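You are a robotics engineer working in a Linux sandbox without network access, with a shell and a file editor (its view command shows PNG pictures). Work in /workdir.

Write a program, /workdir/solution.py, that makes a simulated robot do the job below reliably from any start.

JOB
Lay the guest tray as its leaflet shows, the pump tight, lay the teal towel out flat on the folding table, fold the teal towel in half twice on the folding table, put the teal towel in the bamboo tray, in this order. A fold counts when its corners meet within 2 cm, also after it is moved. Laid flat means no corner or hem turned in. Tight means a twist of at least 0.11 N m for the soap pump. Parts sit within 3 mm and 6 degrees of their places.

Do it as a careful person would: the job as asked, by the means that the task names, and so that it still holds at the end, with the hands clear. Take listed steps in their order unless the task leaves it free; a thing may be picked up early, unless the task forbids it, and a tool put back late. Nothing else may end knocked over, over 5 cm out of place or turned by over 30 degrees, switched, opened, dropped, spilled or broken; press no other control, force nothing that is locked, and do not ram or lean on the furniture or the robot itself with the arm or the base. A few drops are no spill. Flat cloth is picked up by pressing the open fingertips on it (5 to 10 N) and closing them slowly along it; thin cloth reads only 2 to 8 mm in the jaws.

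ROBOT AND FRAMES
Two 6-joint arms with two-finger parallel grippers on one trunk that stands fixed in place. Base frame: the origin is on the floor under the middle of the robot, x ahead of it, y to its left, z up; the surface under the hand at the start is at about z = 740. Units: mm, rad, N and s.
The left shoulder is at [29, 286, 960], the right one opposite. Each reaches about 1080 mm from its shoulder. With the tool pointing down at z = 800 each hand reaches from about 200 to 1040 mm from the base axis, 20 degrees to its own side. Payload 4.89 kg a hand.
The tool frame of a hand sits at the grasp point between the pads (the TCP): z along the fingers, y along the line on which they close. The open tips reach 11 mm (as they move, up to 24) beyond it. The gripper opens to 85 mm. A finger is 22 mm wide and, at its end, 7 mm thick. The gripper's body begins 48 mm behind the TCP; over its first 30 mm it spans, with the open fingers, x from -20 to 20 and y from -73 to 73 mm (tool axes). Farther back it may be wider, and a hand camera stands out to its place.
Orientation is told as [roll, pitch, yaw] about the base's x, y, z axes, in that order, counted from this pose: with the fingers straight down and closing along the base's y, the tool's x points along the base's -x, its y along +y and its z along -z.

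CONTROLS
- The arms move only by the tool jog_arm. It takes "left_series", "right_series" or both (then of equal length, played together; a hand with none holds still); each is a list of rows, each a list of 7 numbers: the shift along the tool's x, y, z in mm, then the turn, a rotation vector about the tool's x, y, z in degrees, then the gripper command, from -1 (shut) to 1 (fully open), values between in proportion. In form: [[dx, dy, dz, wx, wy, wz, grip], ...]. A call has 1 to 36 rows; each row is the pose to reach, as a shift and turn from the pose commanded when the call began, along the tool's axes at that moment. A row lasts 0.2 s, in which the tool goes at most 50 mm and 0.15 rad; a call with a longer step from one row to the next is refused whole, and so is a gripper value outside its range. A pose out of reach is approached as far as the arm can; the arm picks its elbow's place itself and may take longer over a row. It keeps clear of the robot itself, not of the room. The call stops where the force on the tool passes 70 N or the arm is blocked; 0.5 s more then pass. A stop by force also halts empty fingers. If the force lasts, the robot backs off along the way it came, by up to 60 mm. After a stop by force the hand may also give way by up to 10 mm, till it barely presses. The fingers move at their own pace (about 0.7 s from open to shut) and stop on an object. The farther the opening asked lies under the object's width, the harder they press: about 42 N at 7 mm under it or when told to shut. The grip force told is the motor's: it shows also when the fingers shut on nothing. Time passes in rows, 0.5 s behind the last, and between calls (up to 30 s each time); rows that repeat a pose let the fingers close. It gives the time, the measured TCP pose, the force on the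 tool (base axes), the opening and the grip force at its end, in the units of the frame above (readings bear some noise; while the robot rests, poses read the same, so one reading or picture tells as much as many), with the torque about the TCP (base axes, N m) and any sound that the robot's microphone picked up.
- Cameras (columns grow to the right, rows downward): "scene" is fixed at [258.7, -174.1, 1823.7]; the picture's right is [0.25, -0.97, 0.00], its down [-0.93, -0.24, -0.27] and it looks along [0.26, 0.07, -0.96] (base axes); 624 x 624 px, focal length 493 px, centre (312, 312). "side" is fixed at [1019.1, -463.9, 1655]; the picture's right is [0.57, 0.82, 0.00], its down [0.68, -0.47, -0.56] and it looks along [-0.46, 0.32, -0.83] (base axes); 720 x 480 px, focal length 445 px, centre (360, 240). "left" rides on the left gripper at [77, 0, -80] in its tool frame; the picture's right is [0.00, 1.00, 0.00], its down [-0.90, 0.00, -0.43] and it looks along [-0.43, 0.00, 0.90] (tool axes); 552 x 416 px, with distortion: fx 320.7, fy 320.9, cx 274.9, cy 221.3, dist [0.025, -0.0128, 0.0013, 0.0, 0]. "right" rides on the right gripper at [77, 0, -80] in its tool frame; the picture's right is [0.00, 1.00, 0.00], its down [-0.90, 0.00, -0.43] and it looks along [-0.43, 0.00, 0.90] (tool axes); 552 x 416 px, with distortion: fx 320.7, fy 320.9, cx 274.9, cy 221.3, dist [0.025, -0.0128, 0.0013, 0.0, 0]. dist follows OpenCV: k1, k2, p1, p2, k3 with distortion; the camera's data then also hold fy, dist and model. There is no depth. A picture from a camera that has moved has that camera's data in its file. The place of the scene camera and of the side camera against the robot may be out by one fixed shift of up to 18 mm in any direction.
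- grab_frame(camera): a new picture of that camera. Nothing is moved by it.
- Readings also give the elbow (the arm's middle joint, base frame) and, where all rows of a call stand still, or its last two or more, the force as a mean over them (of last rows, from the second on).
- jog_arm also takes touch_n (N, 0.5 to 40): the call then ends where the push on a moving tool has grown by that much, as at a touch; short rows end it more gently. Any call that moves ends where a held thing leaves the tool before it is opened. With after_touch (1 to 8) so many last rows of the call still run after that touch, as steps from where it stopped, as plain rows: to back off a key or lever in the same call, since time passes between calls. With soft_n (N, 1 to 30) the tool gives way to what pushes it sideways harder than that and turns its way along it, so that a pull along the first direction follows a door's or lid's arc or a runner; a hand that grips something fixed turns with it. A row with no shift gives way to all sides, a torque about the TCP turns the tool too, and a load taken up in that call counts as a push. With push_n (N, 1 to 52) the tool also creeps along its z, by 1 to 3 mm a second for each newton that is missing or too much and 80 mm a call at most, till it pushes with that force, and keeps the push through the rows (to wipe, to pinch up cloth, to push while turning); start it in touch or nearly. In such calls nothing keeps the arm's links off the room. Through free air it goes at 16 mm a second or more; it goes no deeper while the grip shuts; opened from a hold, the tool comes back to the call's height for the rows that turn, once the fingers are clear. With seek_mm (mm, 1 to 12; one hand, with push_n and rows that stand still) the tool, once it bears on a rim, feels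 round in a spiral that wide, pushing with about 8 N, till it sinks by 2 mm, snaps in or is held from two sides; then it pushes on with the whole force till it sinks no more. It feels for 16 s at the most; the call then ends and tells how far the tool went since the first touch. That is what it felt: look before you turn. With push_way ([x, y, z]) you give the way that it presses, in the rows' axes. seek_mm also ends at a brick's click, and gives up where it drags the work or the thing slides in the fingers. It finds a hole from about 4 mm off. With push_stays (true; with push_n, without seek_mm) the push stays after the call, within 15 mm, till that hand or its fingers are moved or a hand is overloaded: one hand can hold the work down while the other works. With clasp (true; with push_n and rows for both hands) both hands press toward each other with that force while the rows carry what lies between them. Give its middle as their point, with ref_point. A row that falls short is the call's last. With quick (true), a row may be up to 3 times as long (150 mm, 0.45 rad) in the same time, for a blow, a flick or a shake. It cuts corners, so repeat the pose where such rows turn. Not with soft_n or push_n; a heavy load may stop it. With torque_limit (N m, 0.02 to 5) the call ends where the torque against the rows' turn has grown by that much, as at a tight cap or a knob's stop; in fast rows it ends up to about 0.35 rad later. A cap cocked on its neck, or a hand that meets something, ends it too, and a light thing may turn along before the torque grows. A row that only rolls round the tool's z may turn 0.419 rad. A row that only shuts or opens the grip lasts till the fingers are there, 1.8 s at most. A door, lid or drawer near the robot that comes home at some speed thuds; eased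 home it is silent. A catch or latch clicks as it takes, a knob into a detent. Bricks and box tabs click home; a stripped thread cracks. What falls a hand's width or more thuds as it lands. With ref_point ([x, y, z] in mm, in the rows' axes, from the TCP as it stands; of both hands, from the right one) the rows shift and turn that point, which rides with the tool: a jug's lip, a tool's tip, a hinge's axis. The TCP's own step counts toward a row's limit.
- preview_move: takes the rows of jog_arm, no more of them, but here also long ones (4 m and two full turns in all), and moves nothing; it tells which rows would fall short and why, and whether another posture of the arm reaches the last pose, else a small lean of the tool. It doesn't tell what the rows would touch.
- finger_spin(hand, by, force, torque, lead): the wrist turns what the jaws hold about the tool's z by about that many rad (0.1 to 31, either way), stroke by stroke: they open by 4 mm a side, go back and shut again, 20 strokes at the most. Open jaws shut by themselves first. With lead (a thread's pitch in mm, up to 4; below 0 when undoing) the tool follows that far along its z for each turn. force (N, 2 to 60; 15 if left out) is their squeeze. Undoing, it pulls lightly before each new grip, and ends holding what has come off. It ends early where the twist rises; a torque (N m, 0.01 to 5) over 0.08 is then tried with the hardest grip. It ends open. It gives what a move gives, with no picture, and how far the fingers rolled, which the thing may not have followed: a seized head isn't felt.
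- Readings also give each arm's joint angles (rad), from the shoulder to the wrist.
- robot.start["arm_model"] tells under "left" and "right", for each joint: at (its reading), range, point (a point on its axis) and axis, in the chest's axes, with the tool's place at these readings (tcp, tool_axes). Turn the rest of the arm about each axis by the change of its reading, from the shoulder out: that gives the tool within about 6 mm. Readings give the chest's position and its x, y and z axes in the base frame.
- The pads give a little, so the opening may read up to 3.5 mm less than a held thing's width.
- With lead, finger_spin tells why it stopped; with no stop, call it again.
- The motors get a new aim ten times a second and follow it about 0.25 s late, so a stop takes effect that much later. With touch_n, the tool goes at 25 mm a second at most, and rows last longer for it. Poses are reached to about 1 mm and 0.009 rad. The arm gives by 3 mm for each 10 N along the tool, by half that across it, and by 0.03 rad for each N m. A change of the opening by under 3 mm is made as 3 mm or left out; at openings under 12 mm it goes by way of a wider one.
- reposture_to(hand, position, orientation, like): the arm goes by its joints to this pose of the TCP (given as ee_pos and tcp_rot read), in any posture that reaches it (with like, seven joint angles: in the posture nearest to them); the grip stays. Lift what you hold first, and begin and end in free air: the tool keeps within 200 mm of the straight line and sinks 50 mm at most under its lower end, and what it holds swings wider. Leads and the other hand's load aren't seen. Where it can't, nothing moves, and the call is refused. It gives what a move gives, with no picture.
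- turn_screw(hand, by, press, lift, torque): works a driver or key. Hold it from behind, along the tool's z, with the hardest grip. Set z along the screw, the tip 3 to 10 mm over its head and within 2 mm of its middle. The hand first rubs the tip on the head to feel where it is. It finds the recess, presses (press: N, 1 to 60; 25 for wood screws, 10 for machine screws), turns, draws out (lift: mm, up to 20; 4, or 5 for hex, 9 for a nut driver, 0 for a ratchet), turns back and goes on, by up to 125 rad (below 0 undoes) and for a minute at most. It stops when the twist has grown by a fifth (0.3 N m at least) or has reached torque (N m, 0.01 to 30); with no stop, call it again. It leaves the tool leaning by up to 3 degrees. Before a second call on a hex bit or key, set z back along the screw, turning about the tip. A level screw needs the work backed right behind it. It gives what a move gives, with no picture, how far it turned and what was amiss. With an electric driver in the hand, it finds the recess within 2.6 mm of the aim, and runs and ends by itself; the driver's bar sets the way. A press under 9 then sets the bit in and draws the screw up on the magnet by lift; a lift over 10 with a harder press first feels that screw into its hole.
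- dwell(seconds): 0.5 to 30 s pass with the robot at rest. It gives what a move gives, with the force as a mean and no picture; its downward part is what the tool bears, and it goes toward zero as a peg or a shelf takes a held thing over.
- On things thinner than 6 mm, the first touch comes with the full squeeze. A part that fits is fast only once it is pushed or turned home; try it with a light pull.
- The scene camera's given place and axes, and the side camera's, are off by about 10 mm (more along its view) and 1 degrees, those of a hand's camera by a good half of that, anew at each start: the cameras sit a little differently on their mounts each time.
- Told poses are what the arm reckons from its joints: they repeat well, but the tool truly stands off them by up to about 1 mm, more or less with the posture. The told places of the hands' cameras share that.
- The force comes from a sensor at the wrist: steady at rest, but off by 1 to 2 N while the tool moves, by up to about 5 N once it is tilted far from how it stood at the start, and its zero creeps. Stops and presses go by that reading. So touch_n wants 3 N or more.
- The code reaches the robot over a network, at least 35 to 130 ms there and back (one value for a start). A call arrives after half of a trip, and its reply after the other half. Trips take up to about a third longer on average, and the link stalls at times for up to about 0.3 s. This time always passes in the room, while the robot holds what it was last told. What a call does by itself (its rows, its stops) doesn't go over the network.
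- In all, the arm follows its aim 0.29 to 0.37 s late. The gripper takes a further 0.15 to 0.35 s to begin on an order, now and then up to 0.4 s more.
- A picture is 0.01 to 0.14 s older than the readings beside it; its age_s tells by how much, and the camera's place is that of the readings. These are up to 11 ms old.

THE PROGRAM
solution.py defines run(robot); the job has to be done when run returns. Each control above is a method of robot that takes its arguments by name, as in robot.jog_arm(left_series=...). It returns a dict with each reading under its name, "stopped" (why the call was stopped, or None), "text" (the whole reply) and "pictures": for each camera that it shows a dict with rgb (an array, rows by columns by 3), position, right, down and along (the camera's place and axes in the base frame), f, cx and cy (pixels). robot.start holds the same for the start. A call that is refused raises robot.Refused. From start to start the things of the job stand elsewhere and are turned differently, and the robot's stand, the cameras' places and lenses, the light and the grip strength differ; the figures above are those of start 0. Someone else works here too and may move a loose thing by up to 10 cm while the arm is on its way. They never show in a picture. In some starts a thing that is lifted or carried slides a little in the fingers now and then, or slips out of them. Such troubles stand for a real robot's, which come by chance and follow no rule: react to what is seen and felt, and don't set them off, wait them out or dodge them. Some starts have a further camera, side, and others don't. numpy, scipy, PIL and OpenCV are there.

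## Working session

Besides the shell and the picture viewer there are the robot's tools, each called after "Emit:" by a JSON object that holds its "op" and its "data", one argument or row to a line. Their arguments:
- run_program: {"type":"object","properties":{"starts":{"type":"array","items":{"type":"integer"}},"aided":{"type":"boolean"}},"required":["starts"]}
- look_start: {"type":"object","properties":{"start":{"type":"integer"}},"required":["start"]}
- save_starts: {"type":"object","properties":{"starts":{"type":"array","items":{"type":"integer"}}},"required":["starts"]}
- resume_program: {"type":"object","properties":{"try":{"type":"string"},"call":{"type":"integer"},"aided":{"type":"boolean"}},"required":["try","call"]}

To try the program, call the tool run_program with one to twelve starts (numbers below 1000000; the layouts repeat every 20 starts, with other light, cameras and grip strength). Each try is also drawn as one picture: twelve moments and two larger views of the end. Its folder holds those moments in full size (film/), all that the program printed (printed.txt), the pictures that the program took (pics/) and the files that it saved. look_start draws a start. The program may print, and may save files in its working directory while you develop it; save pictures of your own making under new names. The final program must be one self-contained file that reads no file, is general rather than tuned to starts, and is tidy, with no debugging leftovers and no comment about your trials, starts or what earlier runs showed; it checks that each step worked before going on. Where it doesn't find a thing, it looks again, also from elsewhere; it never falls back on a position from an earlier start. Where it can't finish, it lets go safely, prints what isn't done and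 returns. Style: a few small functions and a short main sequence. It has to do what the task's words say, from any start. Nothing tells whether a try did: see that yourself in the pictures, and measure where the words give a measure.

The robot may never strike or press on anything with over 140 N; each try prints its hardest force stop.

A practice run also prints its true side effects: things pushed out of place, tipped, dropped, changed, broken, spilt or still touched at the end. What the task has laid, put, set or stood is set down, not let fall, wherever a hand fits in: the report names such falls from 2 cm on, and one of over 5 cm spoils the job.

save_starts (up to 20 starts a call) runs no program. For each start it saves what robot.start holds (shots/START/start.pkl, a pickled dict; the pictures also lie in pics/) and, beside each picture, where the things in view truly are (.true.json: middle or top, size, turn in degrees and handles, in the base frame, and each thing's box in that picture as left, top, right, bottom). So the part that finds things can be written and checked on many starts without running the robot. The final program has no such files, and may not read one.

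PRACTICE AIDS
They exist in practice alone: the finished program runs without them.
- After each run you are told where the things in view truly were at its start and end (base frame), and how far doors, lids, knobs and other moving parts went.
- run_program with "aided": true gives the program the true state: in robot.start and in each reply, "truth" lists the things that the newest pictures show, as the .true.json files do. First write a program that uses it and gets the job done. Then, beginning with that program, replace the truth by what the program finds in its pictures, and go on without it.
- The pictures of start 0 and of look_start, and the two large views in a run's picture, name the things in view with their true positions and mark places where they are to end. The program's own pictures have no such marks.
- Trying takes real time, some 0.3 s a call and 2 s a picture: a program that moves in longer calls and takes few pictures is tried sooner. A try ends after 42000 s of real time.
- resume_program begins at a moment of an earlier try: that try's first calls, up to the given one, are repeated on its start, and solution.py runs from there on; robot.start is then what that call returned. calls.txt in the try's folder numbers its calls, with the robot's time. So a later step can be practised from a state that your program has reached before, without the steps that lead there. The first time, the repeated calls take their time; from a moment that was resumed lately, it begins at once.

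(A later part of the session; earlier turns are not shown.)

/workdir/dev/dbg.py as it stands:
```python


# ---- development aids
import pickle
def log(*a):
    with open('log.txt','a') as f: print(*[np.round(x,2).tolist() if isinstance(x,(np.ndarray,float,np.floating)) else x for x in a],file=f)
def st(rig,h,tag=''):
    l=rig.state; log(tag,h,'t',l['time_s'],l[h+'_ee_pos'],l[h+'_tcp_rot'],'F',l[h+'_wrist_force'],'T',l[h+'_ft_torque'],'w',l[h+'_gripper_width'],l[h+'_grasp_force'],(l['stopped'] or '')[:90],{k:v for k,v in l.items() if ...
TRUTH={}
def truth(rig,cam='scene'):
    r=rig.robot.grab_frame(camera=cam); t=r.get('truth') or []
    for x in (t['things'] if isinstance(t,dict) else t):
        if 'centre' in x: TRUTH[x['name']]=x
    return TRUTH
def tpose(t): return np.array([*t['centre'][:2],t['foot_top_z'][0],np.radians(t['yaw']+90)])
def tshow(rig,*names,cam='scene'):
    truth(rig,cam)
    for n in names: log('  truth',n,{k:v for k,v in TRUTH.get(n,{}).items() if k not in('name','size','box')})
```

View /workdir/view/m.png

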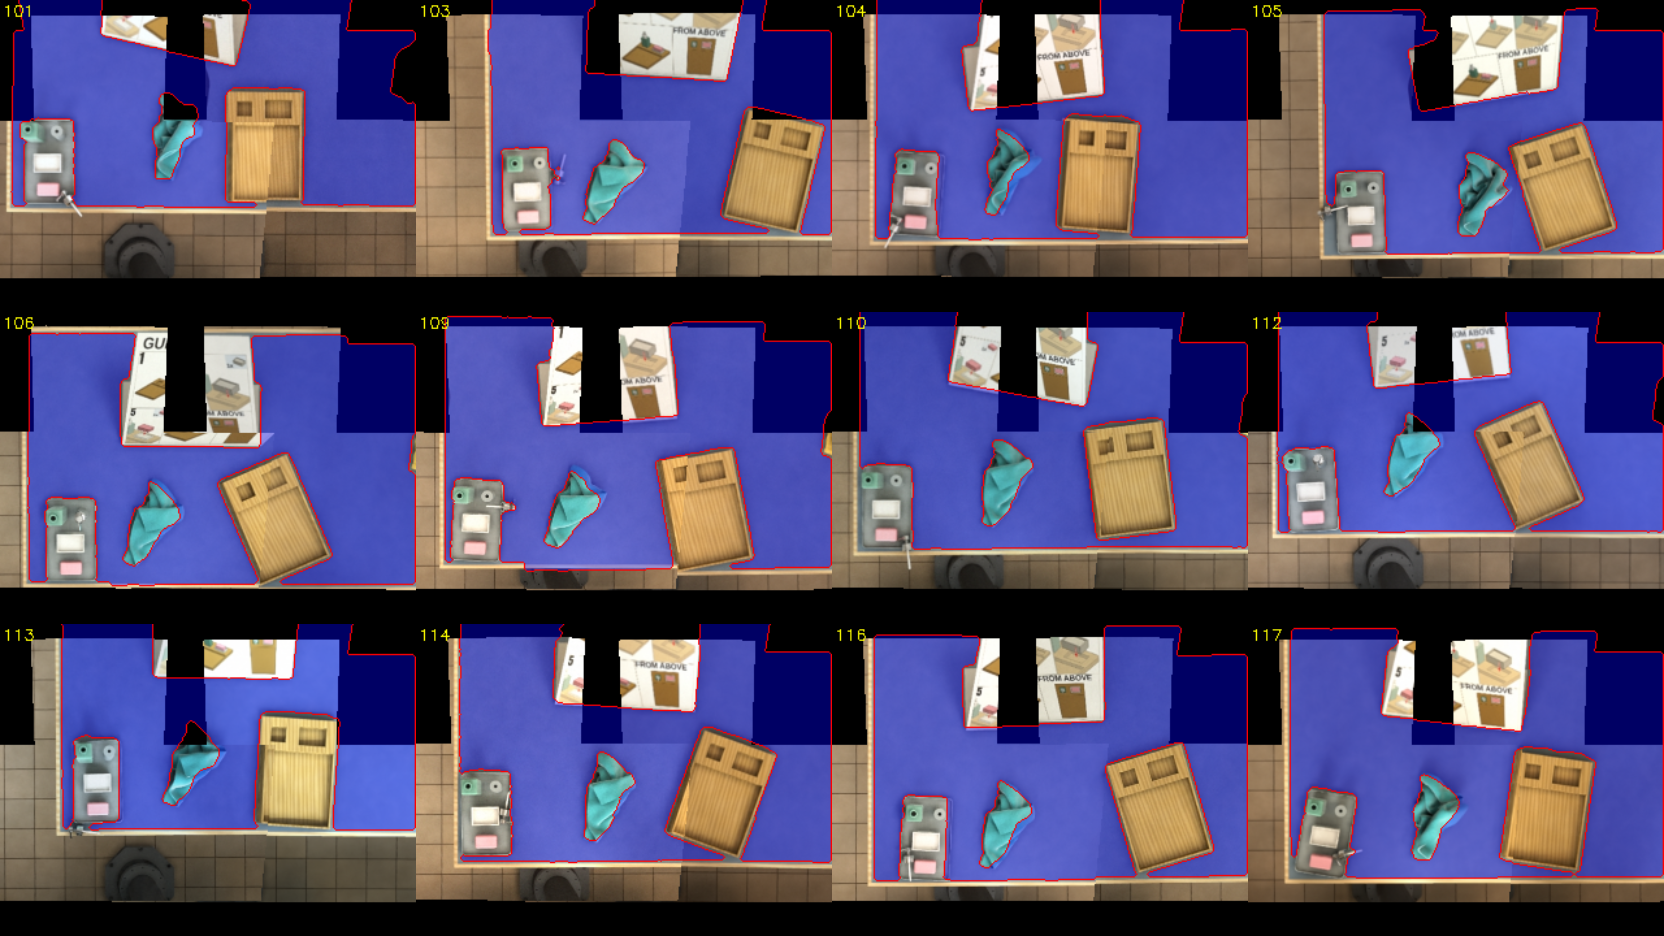

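```bash
cd /workdir; ls; ls src dev; cat dev/build.sh; cat src/a_base.py src/b_view.py src/c_fit.py
```

```text
dev
pics
runs
shots
solution.py
src
start0
view
dev:
build.sh
colors.py
crop.py
dbg.py
ds.py
e1.py
e2.py
lib0.py
lib1.py
montage.py
pumps.py
t_cal.py
t_det.py
t_det2.py
t_det3.py
t_map.py
t_pd.py
t_pocket.py
t_pump.py
t_pv.py
t_shape.py
truth_table.py

src:
a_base.py
b_view.py
c_fit.py
c_pump.py
c_table.py
d_rig.py
#!/bin/bash
cd /workdir
if [ -n "$1" ]; then cat $(ls src/*.py | grep -v z_main) dev/dbg.py "$@" > solution.py; else cat src/*.py > solution.py; fi
python3 -c "import ast;ast.parse(open('/workdir/solution.py').read())"
"""Lays the guest tray, flattens and folds the teal towel, and puts it in the bamboo tray."""
from collections import namedtuple
from itertools import combinations, product

import cv2
import numpy as np
from numpy.linalg import norm
from scipy import ndimage
from scipy.optimize import least_squares
from scipy.spatial.transform import Rotation

HANDS = ("left", "right")
TABLE = 740.0
UP = np.array([0.0, 0.0, 1.0])


class Trouble(Exception):
    """A step did not work."""


# ---------------------------------------------------------------- geometry

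def unit(v):
    return np.asarray(v, float) / max(norm(v), 1e-9)


def at(xy, z):
    return np.array([xy[0], xy[1], z], float)


def heading(angle):
    return np.array([np.cos(angle), np.sin(angle)])


def bearing(v):
    return np.arctan2(v[1], v[0])


def across(v):
    return np.array([-v[1], v[0]])


def wrap(angle, period=2 * np.pi, near=0.0):
    return (angle - near + period / 2) % period - period / 2 + near


def turn(vector):
    return Rotation.from_rotvec(vector).as_matrix()


def tool_axes(yaw=0.0, pitch=0.0, roll=0.0):
    return Rotation.from_euler("xyz", [roll, pitch, yaw]).as_matrix() @ np.diag([-1.0, 1.0, -1.0])


def placed(points, pose):
    """Points of a thing's own frame in the base frame; pose is x, y, z of its foot and its yaw."""
    return np.asarray(points, float) @ turn(UP * pose[3]).T + pose[:3]


# ---------------------------------------------------------------- pictures

class View:
    """An undistorted hand-camera picture; mount is the camera's measured offset (mm, rad)."""

    def __init__(self, picture, mount, loaded=False):
        self.focal = np.array([picture["f"], picture.get("fy", picture["f"])])
        self.centre = np.array([picture["cx"], picture["cy"]])
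        lens = np.r_[np.c_[np.diag(self.focal), self.centre], [UP]]
        height, width = picture["rgb"].shape[:2]
        maps = cv2.initUndistortRectifyMap(lens, np.array(picture.get("dist", np.zeros(5)), float), None,
                                           lens, (width, height), cv2.CV_32FC1)
        self.rgb = cv2.remap(picture["rgb"].astype(np.float32), *maps, cv2.INTER_LINEAR,
                             borderMode=cv2.BORDER_REPLICATE)
        self.told = np.array(picture["position"]), np.c_[picture["right"], picture["down"], picture["along"]]
        self.mount = mount
        column, row = maps
        fingers = (row > 215) if loaded else (row > 262) & (abs(column - width / 2) > 100)
        self.clear = ~fingers & (np.minimum(column, row) > 2) & (column < width - 3) & (row < height - 3)

    def frame(self):
        origin, axes = self.told
        return origin + axes @ self.mount[:3], axes @ turn(self.mount[3:])

    def project(self, points):
        origin, axes = self.frame()
        seen = (points - origin) @ axes
        return seen[..., :2] / np.maximum(seen[..., 2:], 1) * self.focal + self.centre

    def scale(self, points):
        """Pixels per mm at these points."""
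        origin, axes = self.frame()
        return self.focal[0] / np.maximum((points - origin) @ axes[:, 2], 1)

    def level(self, colour):
        return colour(*self.rgb.transpose(2, 0, 1))

    def on_level(self, pixels, z):
        origin, axes = self.frame()
        flat = (np.asarray(pixels, float) - self.centre) / self.focal
        rays = flat @ axes[:, :2].T + axes[:, 2]
        return origin + rays * (z - origin[2]) / np.minimum(rays[..., 2:], -0.05)

    def sample(self, image, pixels):
        """Values of an image at a 2-D array of pixels; zero outside it."""
        return cv2.remap(image.astype(np.float32), pixels.astype(np.float32), None, cv2.INTER_LINEAR)


# ---------------------------------------------------------------- rigid things

Shape = namedtuple("Shape", "name size radius colour")
TRAY = Shape("bamboo tray", (324, 226, 20), 0, lambda r, g, b: r + 0.3 * g - 1.3 * b)
BOTTLE = Shape("bottle", (44, 44, 73), 3, lambda r, g, b: np.minimum(g - r, 2 * (g - b)))
DISH = Shape("dish", (54, 80, 27), 1, lambda r, g, b: 0.6 * np.minimum(r, np.minimum(g, b)))
SOAP = Shape("soap", (38, 64, 22), 5, lambda r, g, b: 1.3 * r - 1.9 * g + 0.6 * b)
MOUTH_RADIUS, MOUTH_HEIGHT = 7.0, 88.0
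Edges = namedtuple("Edges", "points normals targets weights share")


def corners_of(size, inset=0.0):
    half = np.array(size) / 2
    return np.array(list(product((-1, 1), repeat=3))) * (half - inset) + UP * half[2]


def trace(view, level, points, pose, normals, reach, swell=0.0, weight=1.0):
    """Finds the steepest fall of level along each outline point's normal."""
    world = placed(points, pose)
    start = view.project(world)
    steps = np.arange(-reach - 3, reach + 3.1, 0.5)
    lines = start[:, None] + (swell * view.scale(world)[:, None] + steps)[..., None] * normals[:, None]
    values = view.sample(level, lines)
    fall = -ndimage.gaussian_filter1d(values, 2.0, axis=1, order=1)
    rows, best = np.arange(len(fall)), fall[:, 6:-6].argmax(1) + 6
    before, peak, after = (fall[rows, best + k] for k in (-1, 0, 1))
    offset = steps[best] + 0.25 * (after - before) / np.maximum(2 * peak - before - after, 1e-6)
    visible = view.sample(view.clear, lines).min(1) > 0.99
    good = visible & (values[rows, best - 6] - values[rows, best + 6] > 10) & (peak >= np.maximum(before, after))
    return Edges(points, normals, (start * normals).sum(1) + offset, good * weight, visible)


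def find_edges(view, shape, pose, reach):
    """The picture's edges near the shape's outline and, for the bottle, near its mouth."""
    own = corners_of(shape.size, shape.radius)
    pixels = view.project(placed(own, pose))
    hull = cv2.convexHull(pixels.astype(np.float32), returnPoints=False).ravel()
    points, normals = [], []
    for a, b in zip(hull, np.roll(hull, -1)):
        share = np.linspace(0.08, 0.92, int(np.clip(norm(pixels[b] - pixels[a]) / 3, 1, 30)))[:, None]
        points.append(own[a] + share * (own[b] - own[a]))
        normals.append(np.ones_like(share) * unit(-across(pixels[b] - pixels[a])))
    outline = trace(view, view.level(shape.colour), np.concatenate(points), pose, np.concatenate(normals),
                    reach, shape.radius, 0.25 if shape is BOTTLE else 1.0)
    if shape is not BOTTLE:
        return outline
    ring = np.array([at(MOUTH_RADIUS * heading(a), MOUTH_HEIGHT) for a in np.arange(24) * np.pi / 12])
    pixels = view.project(placed(ring, pose))
    normals = np.array([unit(across(d)) for d in np.roll(pixels, 1, 0) - np.roll(pixels, -1, 0)])
    normals *= np.sign((normals * (pixels - pixels.mean(0))).sum())
    mouth = trace(view, -0.3 * view.rgb[..., 1], ring, pose, normals, min(reach, 5))
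    return Edges(*map(np.concatenate, zip(outline, mouth)))


def edge_errors(view, edges, pose):
    return (view.project(placed(edges.points, pose)) * edges.normals).sum(1) - edges.targets


def fit_pose(view, shape, pose):
    """Refines x, y and yaw on one picture; also tells what share of the outline the picture confirms."""
    pose, free = np.array(pose, float), np.array([[1, 0, 0, 0], [0, 1, 0, 0], [0, 0, 0, 0.02]])
    slack = 0 if view.mount.any() else 0.03 * shape.size[0] * view.scale(pose[:3]) + 0.5
    for reach in (8, 5, 3, 2):
        edges = find_edges(view, shape, pose, reach + slack)
        pose += least_squares(lambda d: np.r_[edge_errors(view, edges, pose + d @ free) * edges.weights, d * 0.02],
                              np.zeros(3), loss="cauchy", f_scale=(reach + slack) / 5, max_nfev=10).x @ free
    agree = (edges.weights > 0) & (abs(edge_errors(view, edges, pose)) < 1.4 + slack)
    return pose, agree.sum() / max(edges.share.sum(), 0.75 * len(agree))


def blobs(view, shape, foot):
    """Rough poses of the patches that have the shape's colour and size."""
    level = cv2.GaussianBlur(view.level(shape.colour), (0, 0), 1.2)
    size, found = np.array(shape.size[:2]), []
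    for cut in np.linspace(np.percentile(level, 30), level[view.clear].max(), 10)[-2:0:-1]:
        patches = cv2.morphologyEx(np.uint8((level > cut) & view.clear), cv2.MORPH_OPEN, np.ones((5, 5)))
        for contour in cv2.findContours(patches, cv2.RETR_EXTERNAL, cv2.CHAIN_APPROX_SIMPLE)[0]:
            flat = view.on_level(contour[:, 0], foot + shape.size[2] * 0.6)[:, :2]
            middle, sides, angle = cv2.minAreaRect(flat.astype(np.float32))
            for quarter in (0, 1):
                extra = np.roll(sides, quarter) - size
                pose = np.r_[middle, foot, wrap(np.radians(angle + 90 * quarter), np.pi)]
                new = all(norm((pose - other) * [1, 1, 0, 30]) > 6 for other in found)
                if new and np.all((extra > -0.22 * size) & (extra < 0.1 * size + 0.7 * shape.size[2])):
                    found.append(pose)
    return found


def detect(view, shape, foot, guess=None):
    """The shape's pose in one picture, or None."""
    fits = [] if guess is None else [fit_pose(view, shape, guess)]
    if not fits or fits[0][1] < 0.7:
        fits += [fit_pose(view, shape, pose) for pose in blobs(view, shape, foot)]
    pose, share = max(fits, key=lambda fit: fit[1], default=(None, 0))
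    return pose if share > 0.55 else None


def calibrate(views, things):
    """Fits the views' shared camera mount together with the poses of things, a list of (shape, pose)."""
    mount, scale = views[0].mount, np.array([1, 1, 1, 0.002, 0.002, 0.002])
    poses = np.array([pose for _, pose in things])

    def errors(x, edges):
        mount[:], poses[:, [0, 1, 3]] = x[:6] * scale, x[6:].reshape(-1, 3) * [1, 1, 0.01]
        return np.concatenate([edge_errors(v, e, poses[k]) * e.weights for v, k, e in edges] + [x[:6] * 0.15])

    for reach in (14, 9, 5, 3, 2):
        edges = [(v, k, find_edges(v, shape, poses[k], reach)) for v in views for k, (shape, _) in enumerate(things)]
        start = np.r_[mount / scale, (poses[:, [0, 1, 3]] / [1, 1, 0.01]).ravel()]
        errors(least_squares(errors, start, args=(edges,), loss="cauchy", f_scale=reach / 5, max_nfev=12).x, edges)
    agree = np.concatenate([((e.weights > 0) & (abs(edge_errors(v, e, poses[k])) < 1))[e.share] for v, k, e in edges])
    return poses, agree.mean()
```

```bash
cd /workdir; cat src/c_pump.py src/c_table.py src/d_rig.py
```

```text
# ---------------------------------------------------------------- the pump

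Pump = namedtuple("Pump", "tip axis spout")
PUMP_RINGS = ((15.0, 70.0), (8.5, 94.0))


def whiteness(view):
    return np.log(cv2.GaussianBlur(view.rgb.min(2), (0, 0), 0.6) + 25)


def direction(azimuth, elevation):
    return np.stack([np.cos(azimuth) * np.cos(elevation), np.sin(azimuth) * np.cos(elevation), np.sin(elevation)], -1)


def slopes(view):
    grey = np.log(cv2.GaussianBlur(view.rgb.mean(2), (0, 0), 0.7) + 40)
    return np.dstack([cv2.Sobel(grey, cv2.CV_32F, *order, scale=1 / 8) for order in ((1, 0), (0, 1))])


def edge_strength(view, slope, points, normals):
    """How clearly the picture has an edge, of either sign, across each normal."""
    pixels = view.project(points)
    normal = view.project(points + normals) - pixels
    along = abs((view.sample(slope, pixels) * normal).sum(-1)) / norm(normal, axis=-1)
    return np.minimum(along / 0.08, 1) * view.sample(view.clear, pixels)


def lying_score(view, white, slope, guesses):
    """How well each guess (tip x, y, z, azimuth and elevation toward the head) shows a white tube on a chrome collar."""
    tip, axis = guesses[:, None, :3], direction(guesses[:, 3], guesses[:, 4])[:, None]
    side = np.cross(axis, tip - view.frame()[0])
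    side /= norm(side, axis=2, keepdims=True)
    points = tip + axis * np.r_[-2, 2, 7:48:5][:, None]
    left, core1, core2, right = (view.sample(white, view.project(points + side * k)) for k in (-4, -1.2, 1.2, 4))
    ridge = np.tanh((np.minimum(core1 - left, core2 - right)) / 0.3)
    ridge[:, 0] = 2 * np.tanh((core1 + core2)[:, 1] - (core1 + core2)[:, 0])
    tube = (ridge * view.sample(view.clear, view.project(points))).mean(1)
    spots = np.array([(z, k) for z in (57, 65) for k in range(-12, 13, 4)] + [(88, -5), (88, 0), (88, 5)])
    chrome = edge_strength(view, slope, tip + axis * spots[:, :1] + side * spots[:, 1:], side).mean(1)
    return tube * (0.2 + 0.8 * np.minimum(chrome / 0.4, 1))


def climb(score, start, spread, rounds=14):
    """Maximises a score of many guesses at once by sampling round the best ones."""
    random, centre, spread = np.random.default_rng(0), np.array(start, float), np.array(spread, float)
    for _ in range(rounds):
        guesses = centre + spread * random.standard_normal((600, len(centre)))
        best = guesses[np.argsort(score(guesses))[-25:]]
        centre, spread = best.mean(0), 0.7 * best.std(0) + 0.3 * spread
    return centre, score(centre[None])[0]


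def table_grid(middle, half, step):
    span = np.arange(-half, half + 1, step)
    return np.stack(np.meshgrid(span + middle[0], span + middle[1], indexing="ij"), -1).astype(float)


def peaks(score, window, count):
    rows, columns = np.nonzero(score == ndimage.maximum_filter(score, window))
    return [(rows[k], columns[k]) for k in np.argsort(-score[rows, columns])[:count]]


def tube_guesses(view, middle):
    """Likely tube tips and azimuths round middle, from one picture."""
    grid = table_grid(middle, 240, 1.5)
    pixels = view.project(np.dstack([grid, np.full(grid.shape[:2], TABLE + 25)]))
    white, clear = view.sample(whiteness(view), pixels), view.sample(view.clear, pixels)
    angles, scores = np.arange(32) * np.pi / 16, []
    for angle in angles:
        def moved(image, ahead, aside):
            way = (ahead * heading(angle) + aside * across(heading(angle))) / 1.5
            return cv2.warpAffine(image, np.c_[np.eye(2), -way[::-1]], image.shape[::-1])
        ridge = np.clip(white - np.maximum(moved(white, 0, 6), moved(white, 0, -6)), -0.1, 0.35) * clear
        scores.append(sum(moved(ridge, ahead, 0) for ahead in range(3, 44, 5))
                      + 2 * np.clip(moved(white, 3, 0) - moved(white, -4, 0), -0.1, 0.35) * clear)
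    scores = np.array(scores)
    return [np.r_[grid[i, j], TABLE + 25, (angles[scores[:, i, j].argmax()]), 0]
            for i, j in peaks(scores.max(0), 21, 4)]


def lying_pump(views, middle):
    """The pump if it lies near middle, with a score from 0 to 1."""
    maps = [(view, whiteness(view), slopes(view)) for view in views]

    def score(guesses):
        sense = np.clip((TABLE - guesses[:, 2]) / 10, 0, None) + np.clip((guesses[:, 2] - TABLE - 110) / 10, 0, None)
        return np.mean([lying_score(*each, guesses) for each in maps], 0) - sense

    found = [climb(score, guess, (7, 7, 14, 0.12, 0.25)) for guess in tube_guesses(views[0], middle)]
    found += [climb(score, np.r_[g[:3] + 52 * direction(*g[3:]), g[3] + np.pi, -g[4]], (3, 3, 3, 0.03, 0.05))
              for g, _ in found]
    best, value = max(found, key=lambda pair: pair[1])
    return Pump(best[:3], direction(*best[3:]), None), value


def standing_pump(views, middle, foot, half):
    """The pump if it stands near middle with its tip at the height foot, with a score from 0 to 1."""
    maps = [slopes(view) for view in views]
    outward = direction(np.arange(16) * np.pi / 8, np.zeros(16))
    rings = np.concatenate([outward * radius + UP * (foot + height) for radius, height in PUMP_RINGS])
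    normals = np.tile(outward, (len(PUMP_RINGS), 1))

    def score(places):
        points = np.insert(places, 2, 0, axis=1)[:, None] + rings
        return np.mean([edge_strength(v, m, points, normals) - 0.5 * edge_strength(v, m, points, np.cross(normals, UP))
                        for v, m in zip(views, maps)], (0, 2))

    grid = table_grid(middle, half, 2.5)
    coarse = np.array([score(row) for row in grid])
    best, value = max((climb(score, grid[peak], (2, 2), 4) for peak in peaks(coarse, 9, 3)), key=lambda pair: pair[1])
    angles = np.arange(72) * np.pi / 36
    spokes = direction(angles, 0 * angles)[:, None]
    sides = np.cross(spokes, UP)
    spout = sum(edge_strength(v, m, at(best, foot + 89) + spokes * np.arange(12, 27, 2)[:, None] + sides * k, sides)
                for v, m in zip(views, maps) for k in (-2.2, 2.2))
    return Pump(at(best, foot), UP, angles[spout.mean(1).argmax()]), value


# ---------------------------------------------------------------- the table top

CELL = 4.0
CELLS = table_grid((650, 0), 720, CELL)


def tints(view):
    """Each pixel's log red/green, log blue/green and log brightness."""
    red, green, blue = np.log(cv2.GaussianBlur(view.rgb, (0, 0), 1.0) + 4).transpose(2, 0, 1)
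    return np.dstack([red - green, blue - green, green])


def table_tint(tint):
    """The commonest bluish grey among these tints."""
    span = np.arange(-0.35, 0.36, 0.01)
    counts = np.histogram2d(tint[:, 0], tint[:, 1], [span, span])[0] * (span[None, 1:] > span[1:, None])
    best = span[list(peaks(ndimage.gaussian_filter(counts, 2), 5, 1)[0])] + 0.005
    return np.median(tint[norm(tint[:, :2] - best, axis=1) < 0.05], 0)


def bare_cells(view):
    """The cells in which this picture shows the bare table."""
    pixels = view.project(np.insert(CELLS, 2, TABLE, axis=2))
    tint, seen = view.sample(tints(view), pixels), view.sample(view.clear, pixels) > 0.99
    tint -= table_tint(tint[seen])
    blue = ndimage.uniform_filter(tint[..., 1] - tint[..., 0], 3)
    green = ndimage.uniform_filter(tint[..., 1] + tint[..., 0], 3)
    return seen & (blue > -0.09) & (blue < 0.2) & (abs(green) < 0.16) & (tint[..., 2] < 0.35) & (tint[..., 2] > -0.7)


def bare_table(views):
    """The largest stretch of bare table in these pictures."""
    cells = ndimage.binary_opening(np.any([bare_cells(view) for view in views], 0), iterations=2)
    labels, count = ndimage.label(cells)
    return labels == 1 + np.argmax(np.bincount(labels.ravel(), minlength=count + 2)[1:])


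def room(cells):
    """Each cell's distance from the nearest cell that is not among cells."""
    return ndimage.distance_transform_edt(cells) * CELL


# ---------------------------------------------------------------- the arms

CAMERA = np.array([77.0, 0.0, -80.0])
SHOULDER = {"left": np.array([60.0, 420.0]), "right": np.array([60.0, -420.0])}


def tip_reach(opening):
    """How far the fingertips stand beyond the TCP at this opening."""
    return 24 - 13 * (opening / 85) ** 2.2


def split_axes(axes, near):
    """Tool axes as a lean (rotation vector about x and y) and a yaw close to near."""
    normal = np.cross(-UP, axes[:, 2])
    lean = unit(normal) * np.arctan2(norm(normal), -axes[2, 2])
    return np.r_[lean[:2], wrap(bearing(-turn(-lean) @ axes[:, 0]), near=near)]


def view_pose(target, distance, yaw=0.0, lean=0.0):
    """The tool pose from which the camera sees target above the fingers."""
    axes = tool_axes(yaw, lean)
    return target - axes @ (distance * unit([-0.2, 0, 0.98]) + CAMERA), axes


class Rig:
    """The robot, its latest readings and what has been learnt about its cameras."""

    def __init__(self, robot):
        self.robot, self.state = robot, robot.start
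        self.opening = {hand: 85.0 for hand in HANDS}
        self.mount = {hand: np.zeros(6) for hand in HANDS}

    def call(self, control, **arguments):
        self.state = getattr(self.robot, control)(**arguments)
        return self.state["stopped"]

    def position(self, hand):
        return np.array(self.state[hand + "_ee_pos"], float)

    def axes(self, hand):
        return tool_axes(*self.state[hand + "_tcp_rot"][::-1])

    def width(self, hand):
        return self.state[hand + "_gripper_width"]

    def force(self, hand):
        return np.array(self.state[hand + "_wrist_force"], float)

    def look(self, hand):
        picture = self.robot.grab_frame(camera=hand)["pictures"][hand]
        return View(picture, self.mount[hand], loaded=self.width(hand) < 80)

    def plan(self, stages, pace):
        """Poses in small steps through stages, each a dict of hand: (position, axes); None keeps a value."""
        hands = list(stages[0])
        swing = {hand: self.state[hand + "_joint angles"][0] for hand in hands}
        now = np.array([np.r_[self.position(hand), split_axes(self.axes(hand), swing[hand])] for hand in hands])
        steps = []
        for stage in stages:
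            goal = now.copy()
            for row, hand in zip(goal, hands):
                position, axes = stage[hand]
                row[:3] = row[:3] if position is None else position
                row[3:] = row[3:] if axes is None else split_axes(axes, swing[hand])
            way = goal - now
            count = max(norm(way[:, :3], axis=1).max() / pace, norm(way[:, 3:], axis=1).max() / 0.11, 1)
            steps += list(np.linspace(now, goal, int(np.ceil(count)) + 1)[1:])
            now = goal
        return {hand: [(s[k, :3], turn(at(s[k, 3:], 0)) @ tool_axes(s[k, 5])) for s in steps]
                for k, hand in enumerate(hands)}

    def rows(self, hand, poses):
        position, axes = self.position(hand), self.axes(hand)
        return [[*(p - position) @ axes, *Rotation.from_matrix(axes.T @ a).as_rotvec(degrees=True),
                 self.opening[hand] / 42.5 - 1] for p, a in poses]

    def follow(self, *stages, pace=45, **options):
        """Moves through the stages; returns why the move was stopped, or None."""
        plan = self.plan(stages, pace)
        for first in range(0, len(next(iter(plan.values()))), 36):
            series = {hand + "_series": self.rows(hand, poses[first:first + 36]) for hand, poses in plan.items()}
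            if self.call("jog_arm", **series, **options):
                break
        return self.state["stopped"]

    def move(self, hand, position=None, axes=None, **options):
        return self.follow({hand: (position, axes)}, **options)

    def shift(self, hand, way, **options):
        return self.move(hand, self.position(hand) + way, **options)

    def settle(self, hand, position, axes, depth=0.0):
        """Moves to a pose, then works off the error of the point at this depth along the tool."""
        stopped = self.move(hand, position, axes)
        for _ in range(5):
            now, frame = self.position(hand), self.axes(hand)
            miss = position - now + depth * (axes - frame)[:, 2]
            twist = Rotation.from_matrix(frame.T @ axes).as_rotvec()[2]
            if stopped or (norm(miss[:2]) < 0.35 and abs(miss[2]) < 1 and abs(twist) < 0.006):
                break
            stopped = self.move(hand, now + 0.6 * miss, frame @ turn(UP * 0.6 * twist))
        return stopped

    def grip(self, hand, opening, **options):
        self.opening[hand] = opening
        self.call("jog_arm", **{hand + "_series": [[0, 0, 0, 0, 0, 0, opening / 42.5 - 1]]}, **options)
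        return self.width(hand)
```

```bash
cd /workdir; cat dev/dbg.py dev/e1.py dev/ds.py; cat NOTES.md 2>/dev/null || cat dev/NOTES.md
```

```text
# ---- development aids
import pickle
def log(*a):
    with open('log.txt','a') as f: print(*[np.round(x,2).tolist() if isinstance(x,(np.ndarray,float,np.floating)) else x for x in a],file=f)
def st(rig,h,tag=''):
    l=rig.state; log(tag,h,'t',l['time_s'],l[h+'_ee_pos'],l[h+'_tcp_rot'],'F',l[h+'_wrist_force'],'T',l[h+'_ft_torque'],'w',l[h+'_gripper_width'],l[h+'_grasp_force'],(l['stopped'] or '')[:90],{k:v for k,v in l.items() if 'sound' in k or 'heard' in k} or '')
TRUTH={}
def truth(rig,cam='scene'):
    r=rig.robot.grab_frame(camera=cam); t=r.get('truth') or []
    for x in (t['things'] if isinstance(t,dict) else t):
        if 'centre' in x: TRUTH[x['name']]=x
    return TRUTH
def tpose(t): return np.array([*t['centre'][:2],t['foot_top_z'][0],np.radians(t['yaw']+90)])
def tshow(rig,*names,cam='scene'):
    truth(rig,cam)
    for n in names: log('  truth',n,{k:v for k,v in TRUTH.get(n,{}).items() if k not in('name','size','box')})
def run(robot):
    rig=Rig(robot); h='right'
    rig.follow({'left':([450,600,1150],tool_axes()),'right':([610,-280,1270],tool_axes(0,0.33))})
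    V=[rig.look(h)]; tray=detect(V[0],TRAY,740); log('tray',tray)
    for yaw,lean,d,off in ((1.2,0,430,0),(-1.2,0,430,0),(0,-0.2,400,0),(0,0.2,260,90)):
        rig.move(h,*view_pose(placed([off,0,10],tray),d,tray[3]+yaw,lean)); V.append(rig.look(h))
    (tray,),q=calibrate(V,[(TRAY,tray)]); log('cal',tray,q,rig.mount[h]); tshow(rig,'bamboo tray','square soap bottle','soap pump')
    def fetch(shape,name,up,quarter=0):
        p=tpose(TRUTH[name]); rig.move(h,at(rig.position(h),1050))
        rig.move(h,*view_pose(at(p,p[2]+shape.size[2]),230,p[3],0.1)); g=detect(rig.look(h),shape,744,p); log(name,p,g)
        R=tool_axes(g[3]+quarter*np.pi/2); w=shape.size[1-quarter]
        rig.opening[h]=min(85,w+22); rig.move(h,at(g,900),R); rig.settle(h,at(g,744+up),R); st(rig,h,'around')
        rig.grip(h,0); st(rig,h,'shut'); rig.shift(h,UP*110); st(rig,h,'up')
    def insert(xy,up,yaw,floor=745,top=760):
        R=tool_axes(yaw); rig.move(h,at(xy,rig.position(h)[2]),R); rig.move(h,at(xy,top+up+30),R); rig.settle(h,at(xy,top+up+3),R,up); st(rig,h,'over')
        rig.shift(h,-UP*(top-floor+7),touch_n=8); st(rig,h,'down')
        if rig.position(h)[2]>floor+up+3:
            g=rig.opening[h]/42.5-1
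            rig.call('jog_arm',**{h+'_series':[[0]*6+[g]]*3},push_n=10,seek_mm=4); st(rig,h,'seek'); log(rig.state['text'][:600])
            rig.shift(h,-UP*16,touch_n=5); st(rig,h,'down')
        rig.grip(h,min(85,rig.width(h)+16)); st(rig,h,'open'); rig.shift(h,UP*100); rig.opening[h]=85
    fetch(BOTTLE,'square soap bottle',72,1)
    sq=placed([110.9,60,0],tray); insert(sq,72,tray[3]+np.pi/2); tshow(rig,'square soap bottle','bamboo tray',cam=h)
    p=tpose(TRUTH['soap pump']); p[:2]+=8.5*heading(p[3]); R=tool_axes(p[3]); rig.move(h,at(rig.position(h),1000))
    rig.opening[h]=52; rig.move(h,at(p,1000),R); rig.move(h,at(p,880),R); rig.look(h); rig.settle(h,at(p,830),R); st(rig,h,'around'); rig.grip(h,0); st(rig,h,'shut')
    rig.shift(h,UP*110); st(rig,h,'up'); rig.look(h)
    R=tool_axes(tray[3]); rig.move(h,at(sq,940),R); rig.settle(h,at(sq,915),R); rig.look(h); rig.move(h,at(sq,830),R,touch_n=4); st(rig,h,'in'); rig.look(h); tshow(rig,'soap pump',cam=h)
    for k in range(7):
        rows=[[0,0,0,0,0,15*i,-1] for i in range(1,10)]
        rig.call('jog_arm',right_series=rows,torque_limit=0.2,push_n=5); st(rig,h,'turned'); log(rig.state['stopped'],[l for l in rig.state['text'].split(chr(10)) if not l.startswith(('left','right','chest','time'))])
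        s=rig.state['stopped']; z=rig.position(h)[2]
        rig.grip(h,85); rig.shift(h,UP*50); tshow(rig,'soap pump','square soap bottle',cam=h)
        if s: break
        y=wrap(np.radians(TRUTH['soap pump']['yaw']+90),np.pi,1.2)
        rig.move(h,at(sq,z+50),tool_axes(y)); rig.opening[h]=52; rig.settle(h,at(sq,z),tool_axes(y)); rig.grip(h,0); st(rig,h,'regrip')
    rig.move(h,at(sq,1000),tool_axes(tray[3]))
    fetch(DISH,'soap dish',34,1); ob=placed([110.9,-42,0],tray); rig.shift(h,UP*60); insert(ob,34,tray[3]+np.pi/2)
    fetch(SOAP,'guest soap',26,1); rig.shift(h,UP*60); insert(ob,26,tray[3]+np.pi/2,767,772)
    rig.move(h,*view_pose(at(ob,770),260,tray[3],0.1)); tshow(rig,'soap dish','guest soap','soap pump','square soap bottle','bamboo tray',cam=h)
import pickle,glob,sys,numpy as np
np.set_printoptions(precision=2,suppress=True,linewidth=220)
def load(*parts):
    g={}
    for p in parts: [exec(compile(open(f).read(),f,'exec'),g) for f in sorted(glob.glob(f'/workdir/src/{p}_*.py'))]
    return g
def datasets():
    for f in sorted(glob.glob('/workdir/runs/008*/data.pkl')):
        D=pickle.load(open(f,'rb')); T={}
        for d in D:
            for x in d['truth']:
                if 'centre' in x: T[x['name']]=x
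                elif x['name']=='folding table': T['table']=x
        yield f[-12:-9],D,T
def tpose(t): return np.array([*t['centre'][:2],t['foot_top_z'][0],np.radians(t['yaw']+90)])
NAMES={'bamboo tray':'bamboo tray','bottle':'square soap bottle','dish':'soap dish','soap':'guest soap'}
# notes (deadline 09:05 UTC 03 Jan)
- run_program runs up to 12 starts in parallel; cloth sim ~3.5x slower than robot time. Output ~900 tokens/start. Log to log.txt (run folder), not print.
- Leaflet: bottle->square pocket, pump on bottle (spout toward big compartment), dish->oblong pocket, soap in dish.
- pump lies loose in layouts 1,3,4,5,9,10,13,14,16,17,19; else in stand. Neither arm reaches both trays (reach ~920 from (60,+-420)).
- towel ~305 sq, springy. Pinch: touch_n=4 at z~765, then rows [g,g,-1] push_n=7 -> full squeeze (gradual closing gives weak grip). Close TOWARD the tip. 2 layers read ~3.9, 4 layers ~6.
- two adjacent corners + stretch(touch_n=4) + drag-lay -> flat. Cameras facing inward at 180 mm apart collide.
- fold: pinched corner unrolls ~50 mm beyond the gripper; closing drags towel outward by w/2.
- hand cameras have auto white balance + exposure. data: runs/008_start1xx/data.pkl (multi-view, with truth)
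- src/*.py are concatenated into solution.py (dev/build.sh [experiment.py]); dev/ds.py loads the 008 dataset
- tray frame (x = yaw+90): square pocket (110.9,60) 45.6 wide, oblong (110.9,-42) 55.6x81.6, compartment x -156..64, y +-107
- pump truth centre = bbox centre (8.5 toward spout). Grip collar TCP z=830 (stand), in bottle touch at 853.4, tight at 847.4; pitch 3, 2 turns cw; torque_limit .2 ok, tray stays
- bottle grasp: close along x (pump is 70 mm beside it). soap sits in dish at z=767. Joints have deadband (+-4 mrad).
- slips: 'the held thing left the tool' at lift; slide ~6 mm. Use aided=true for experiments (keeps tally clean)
```

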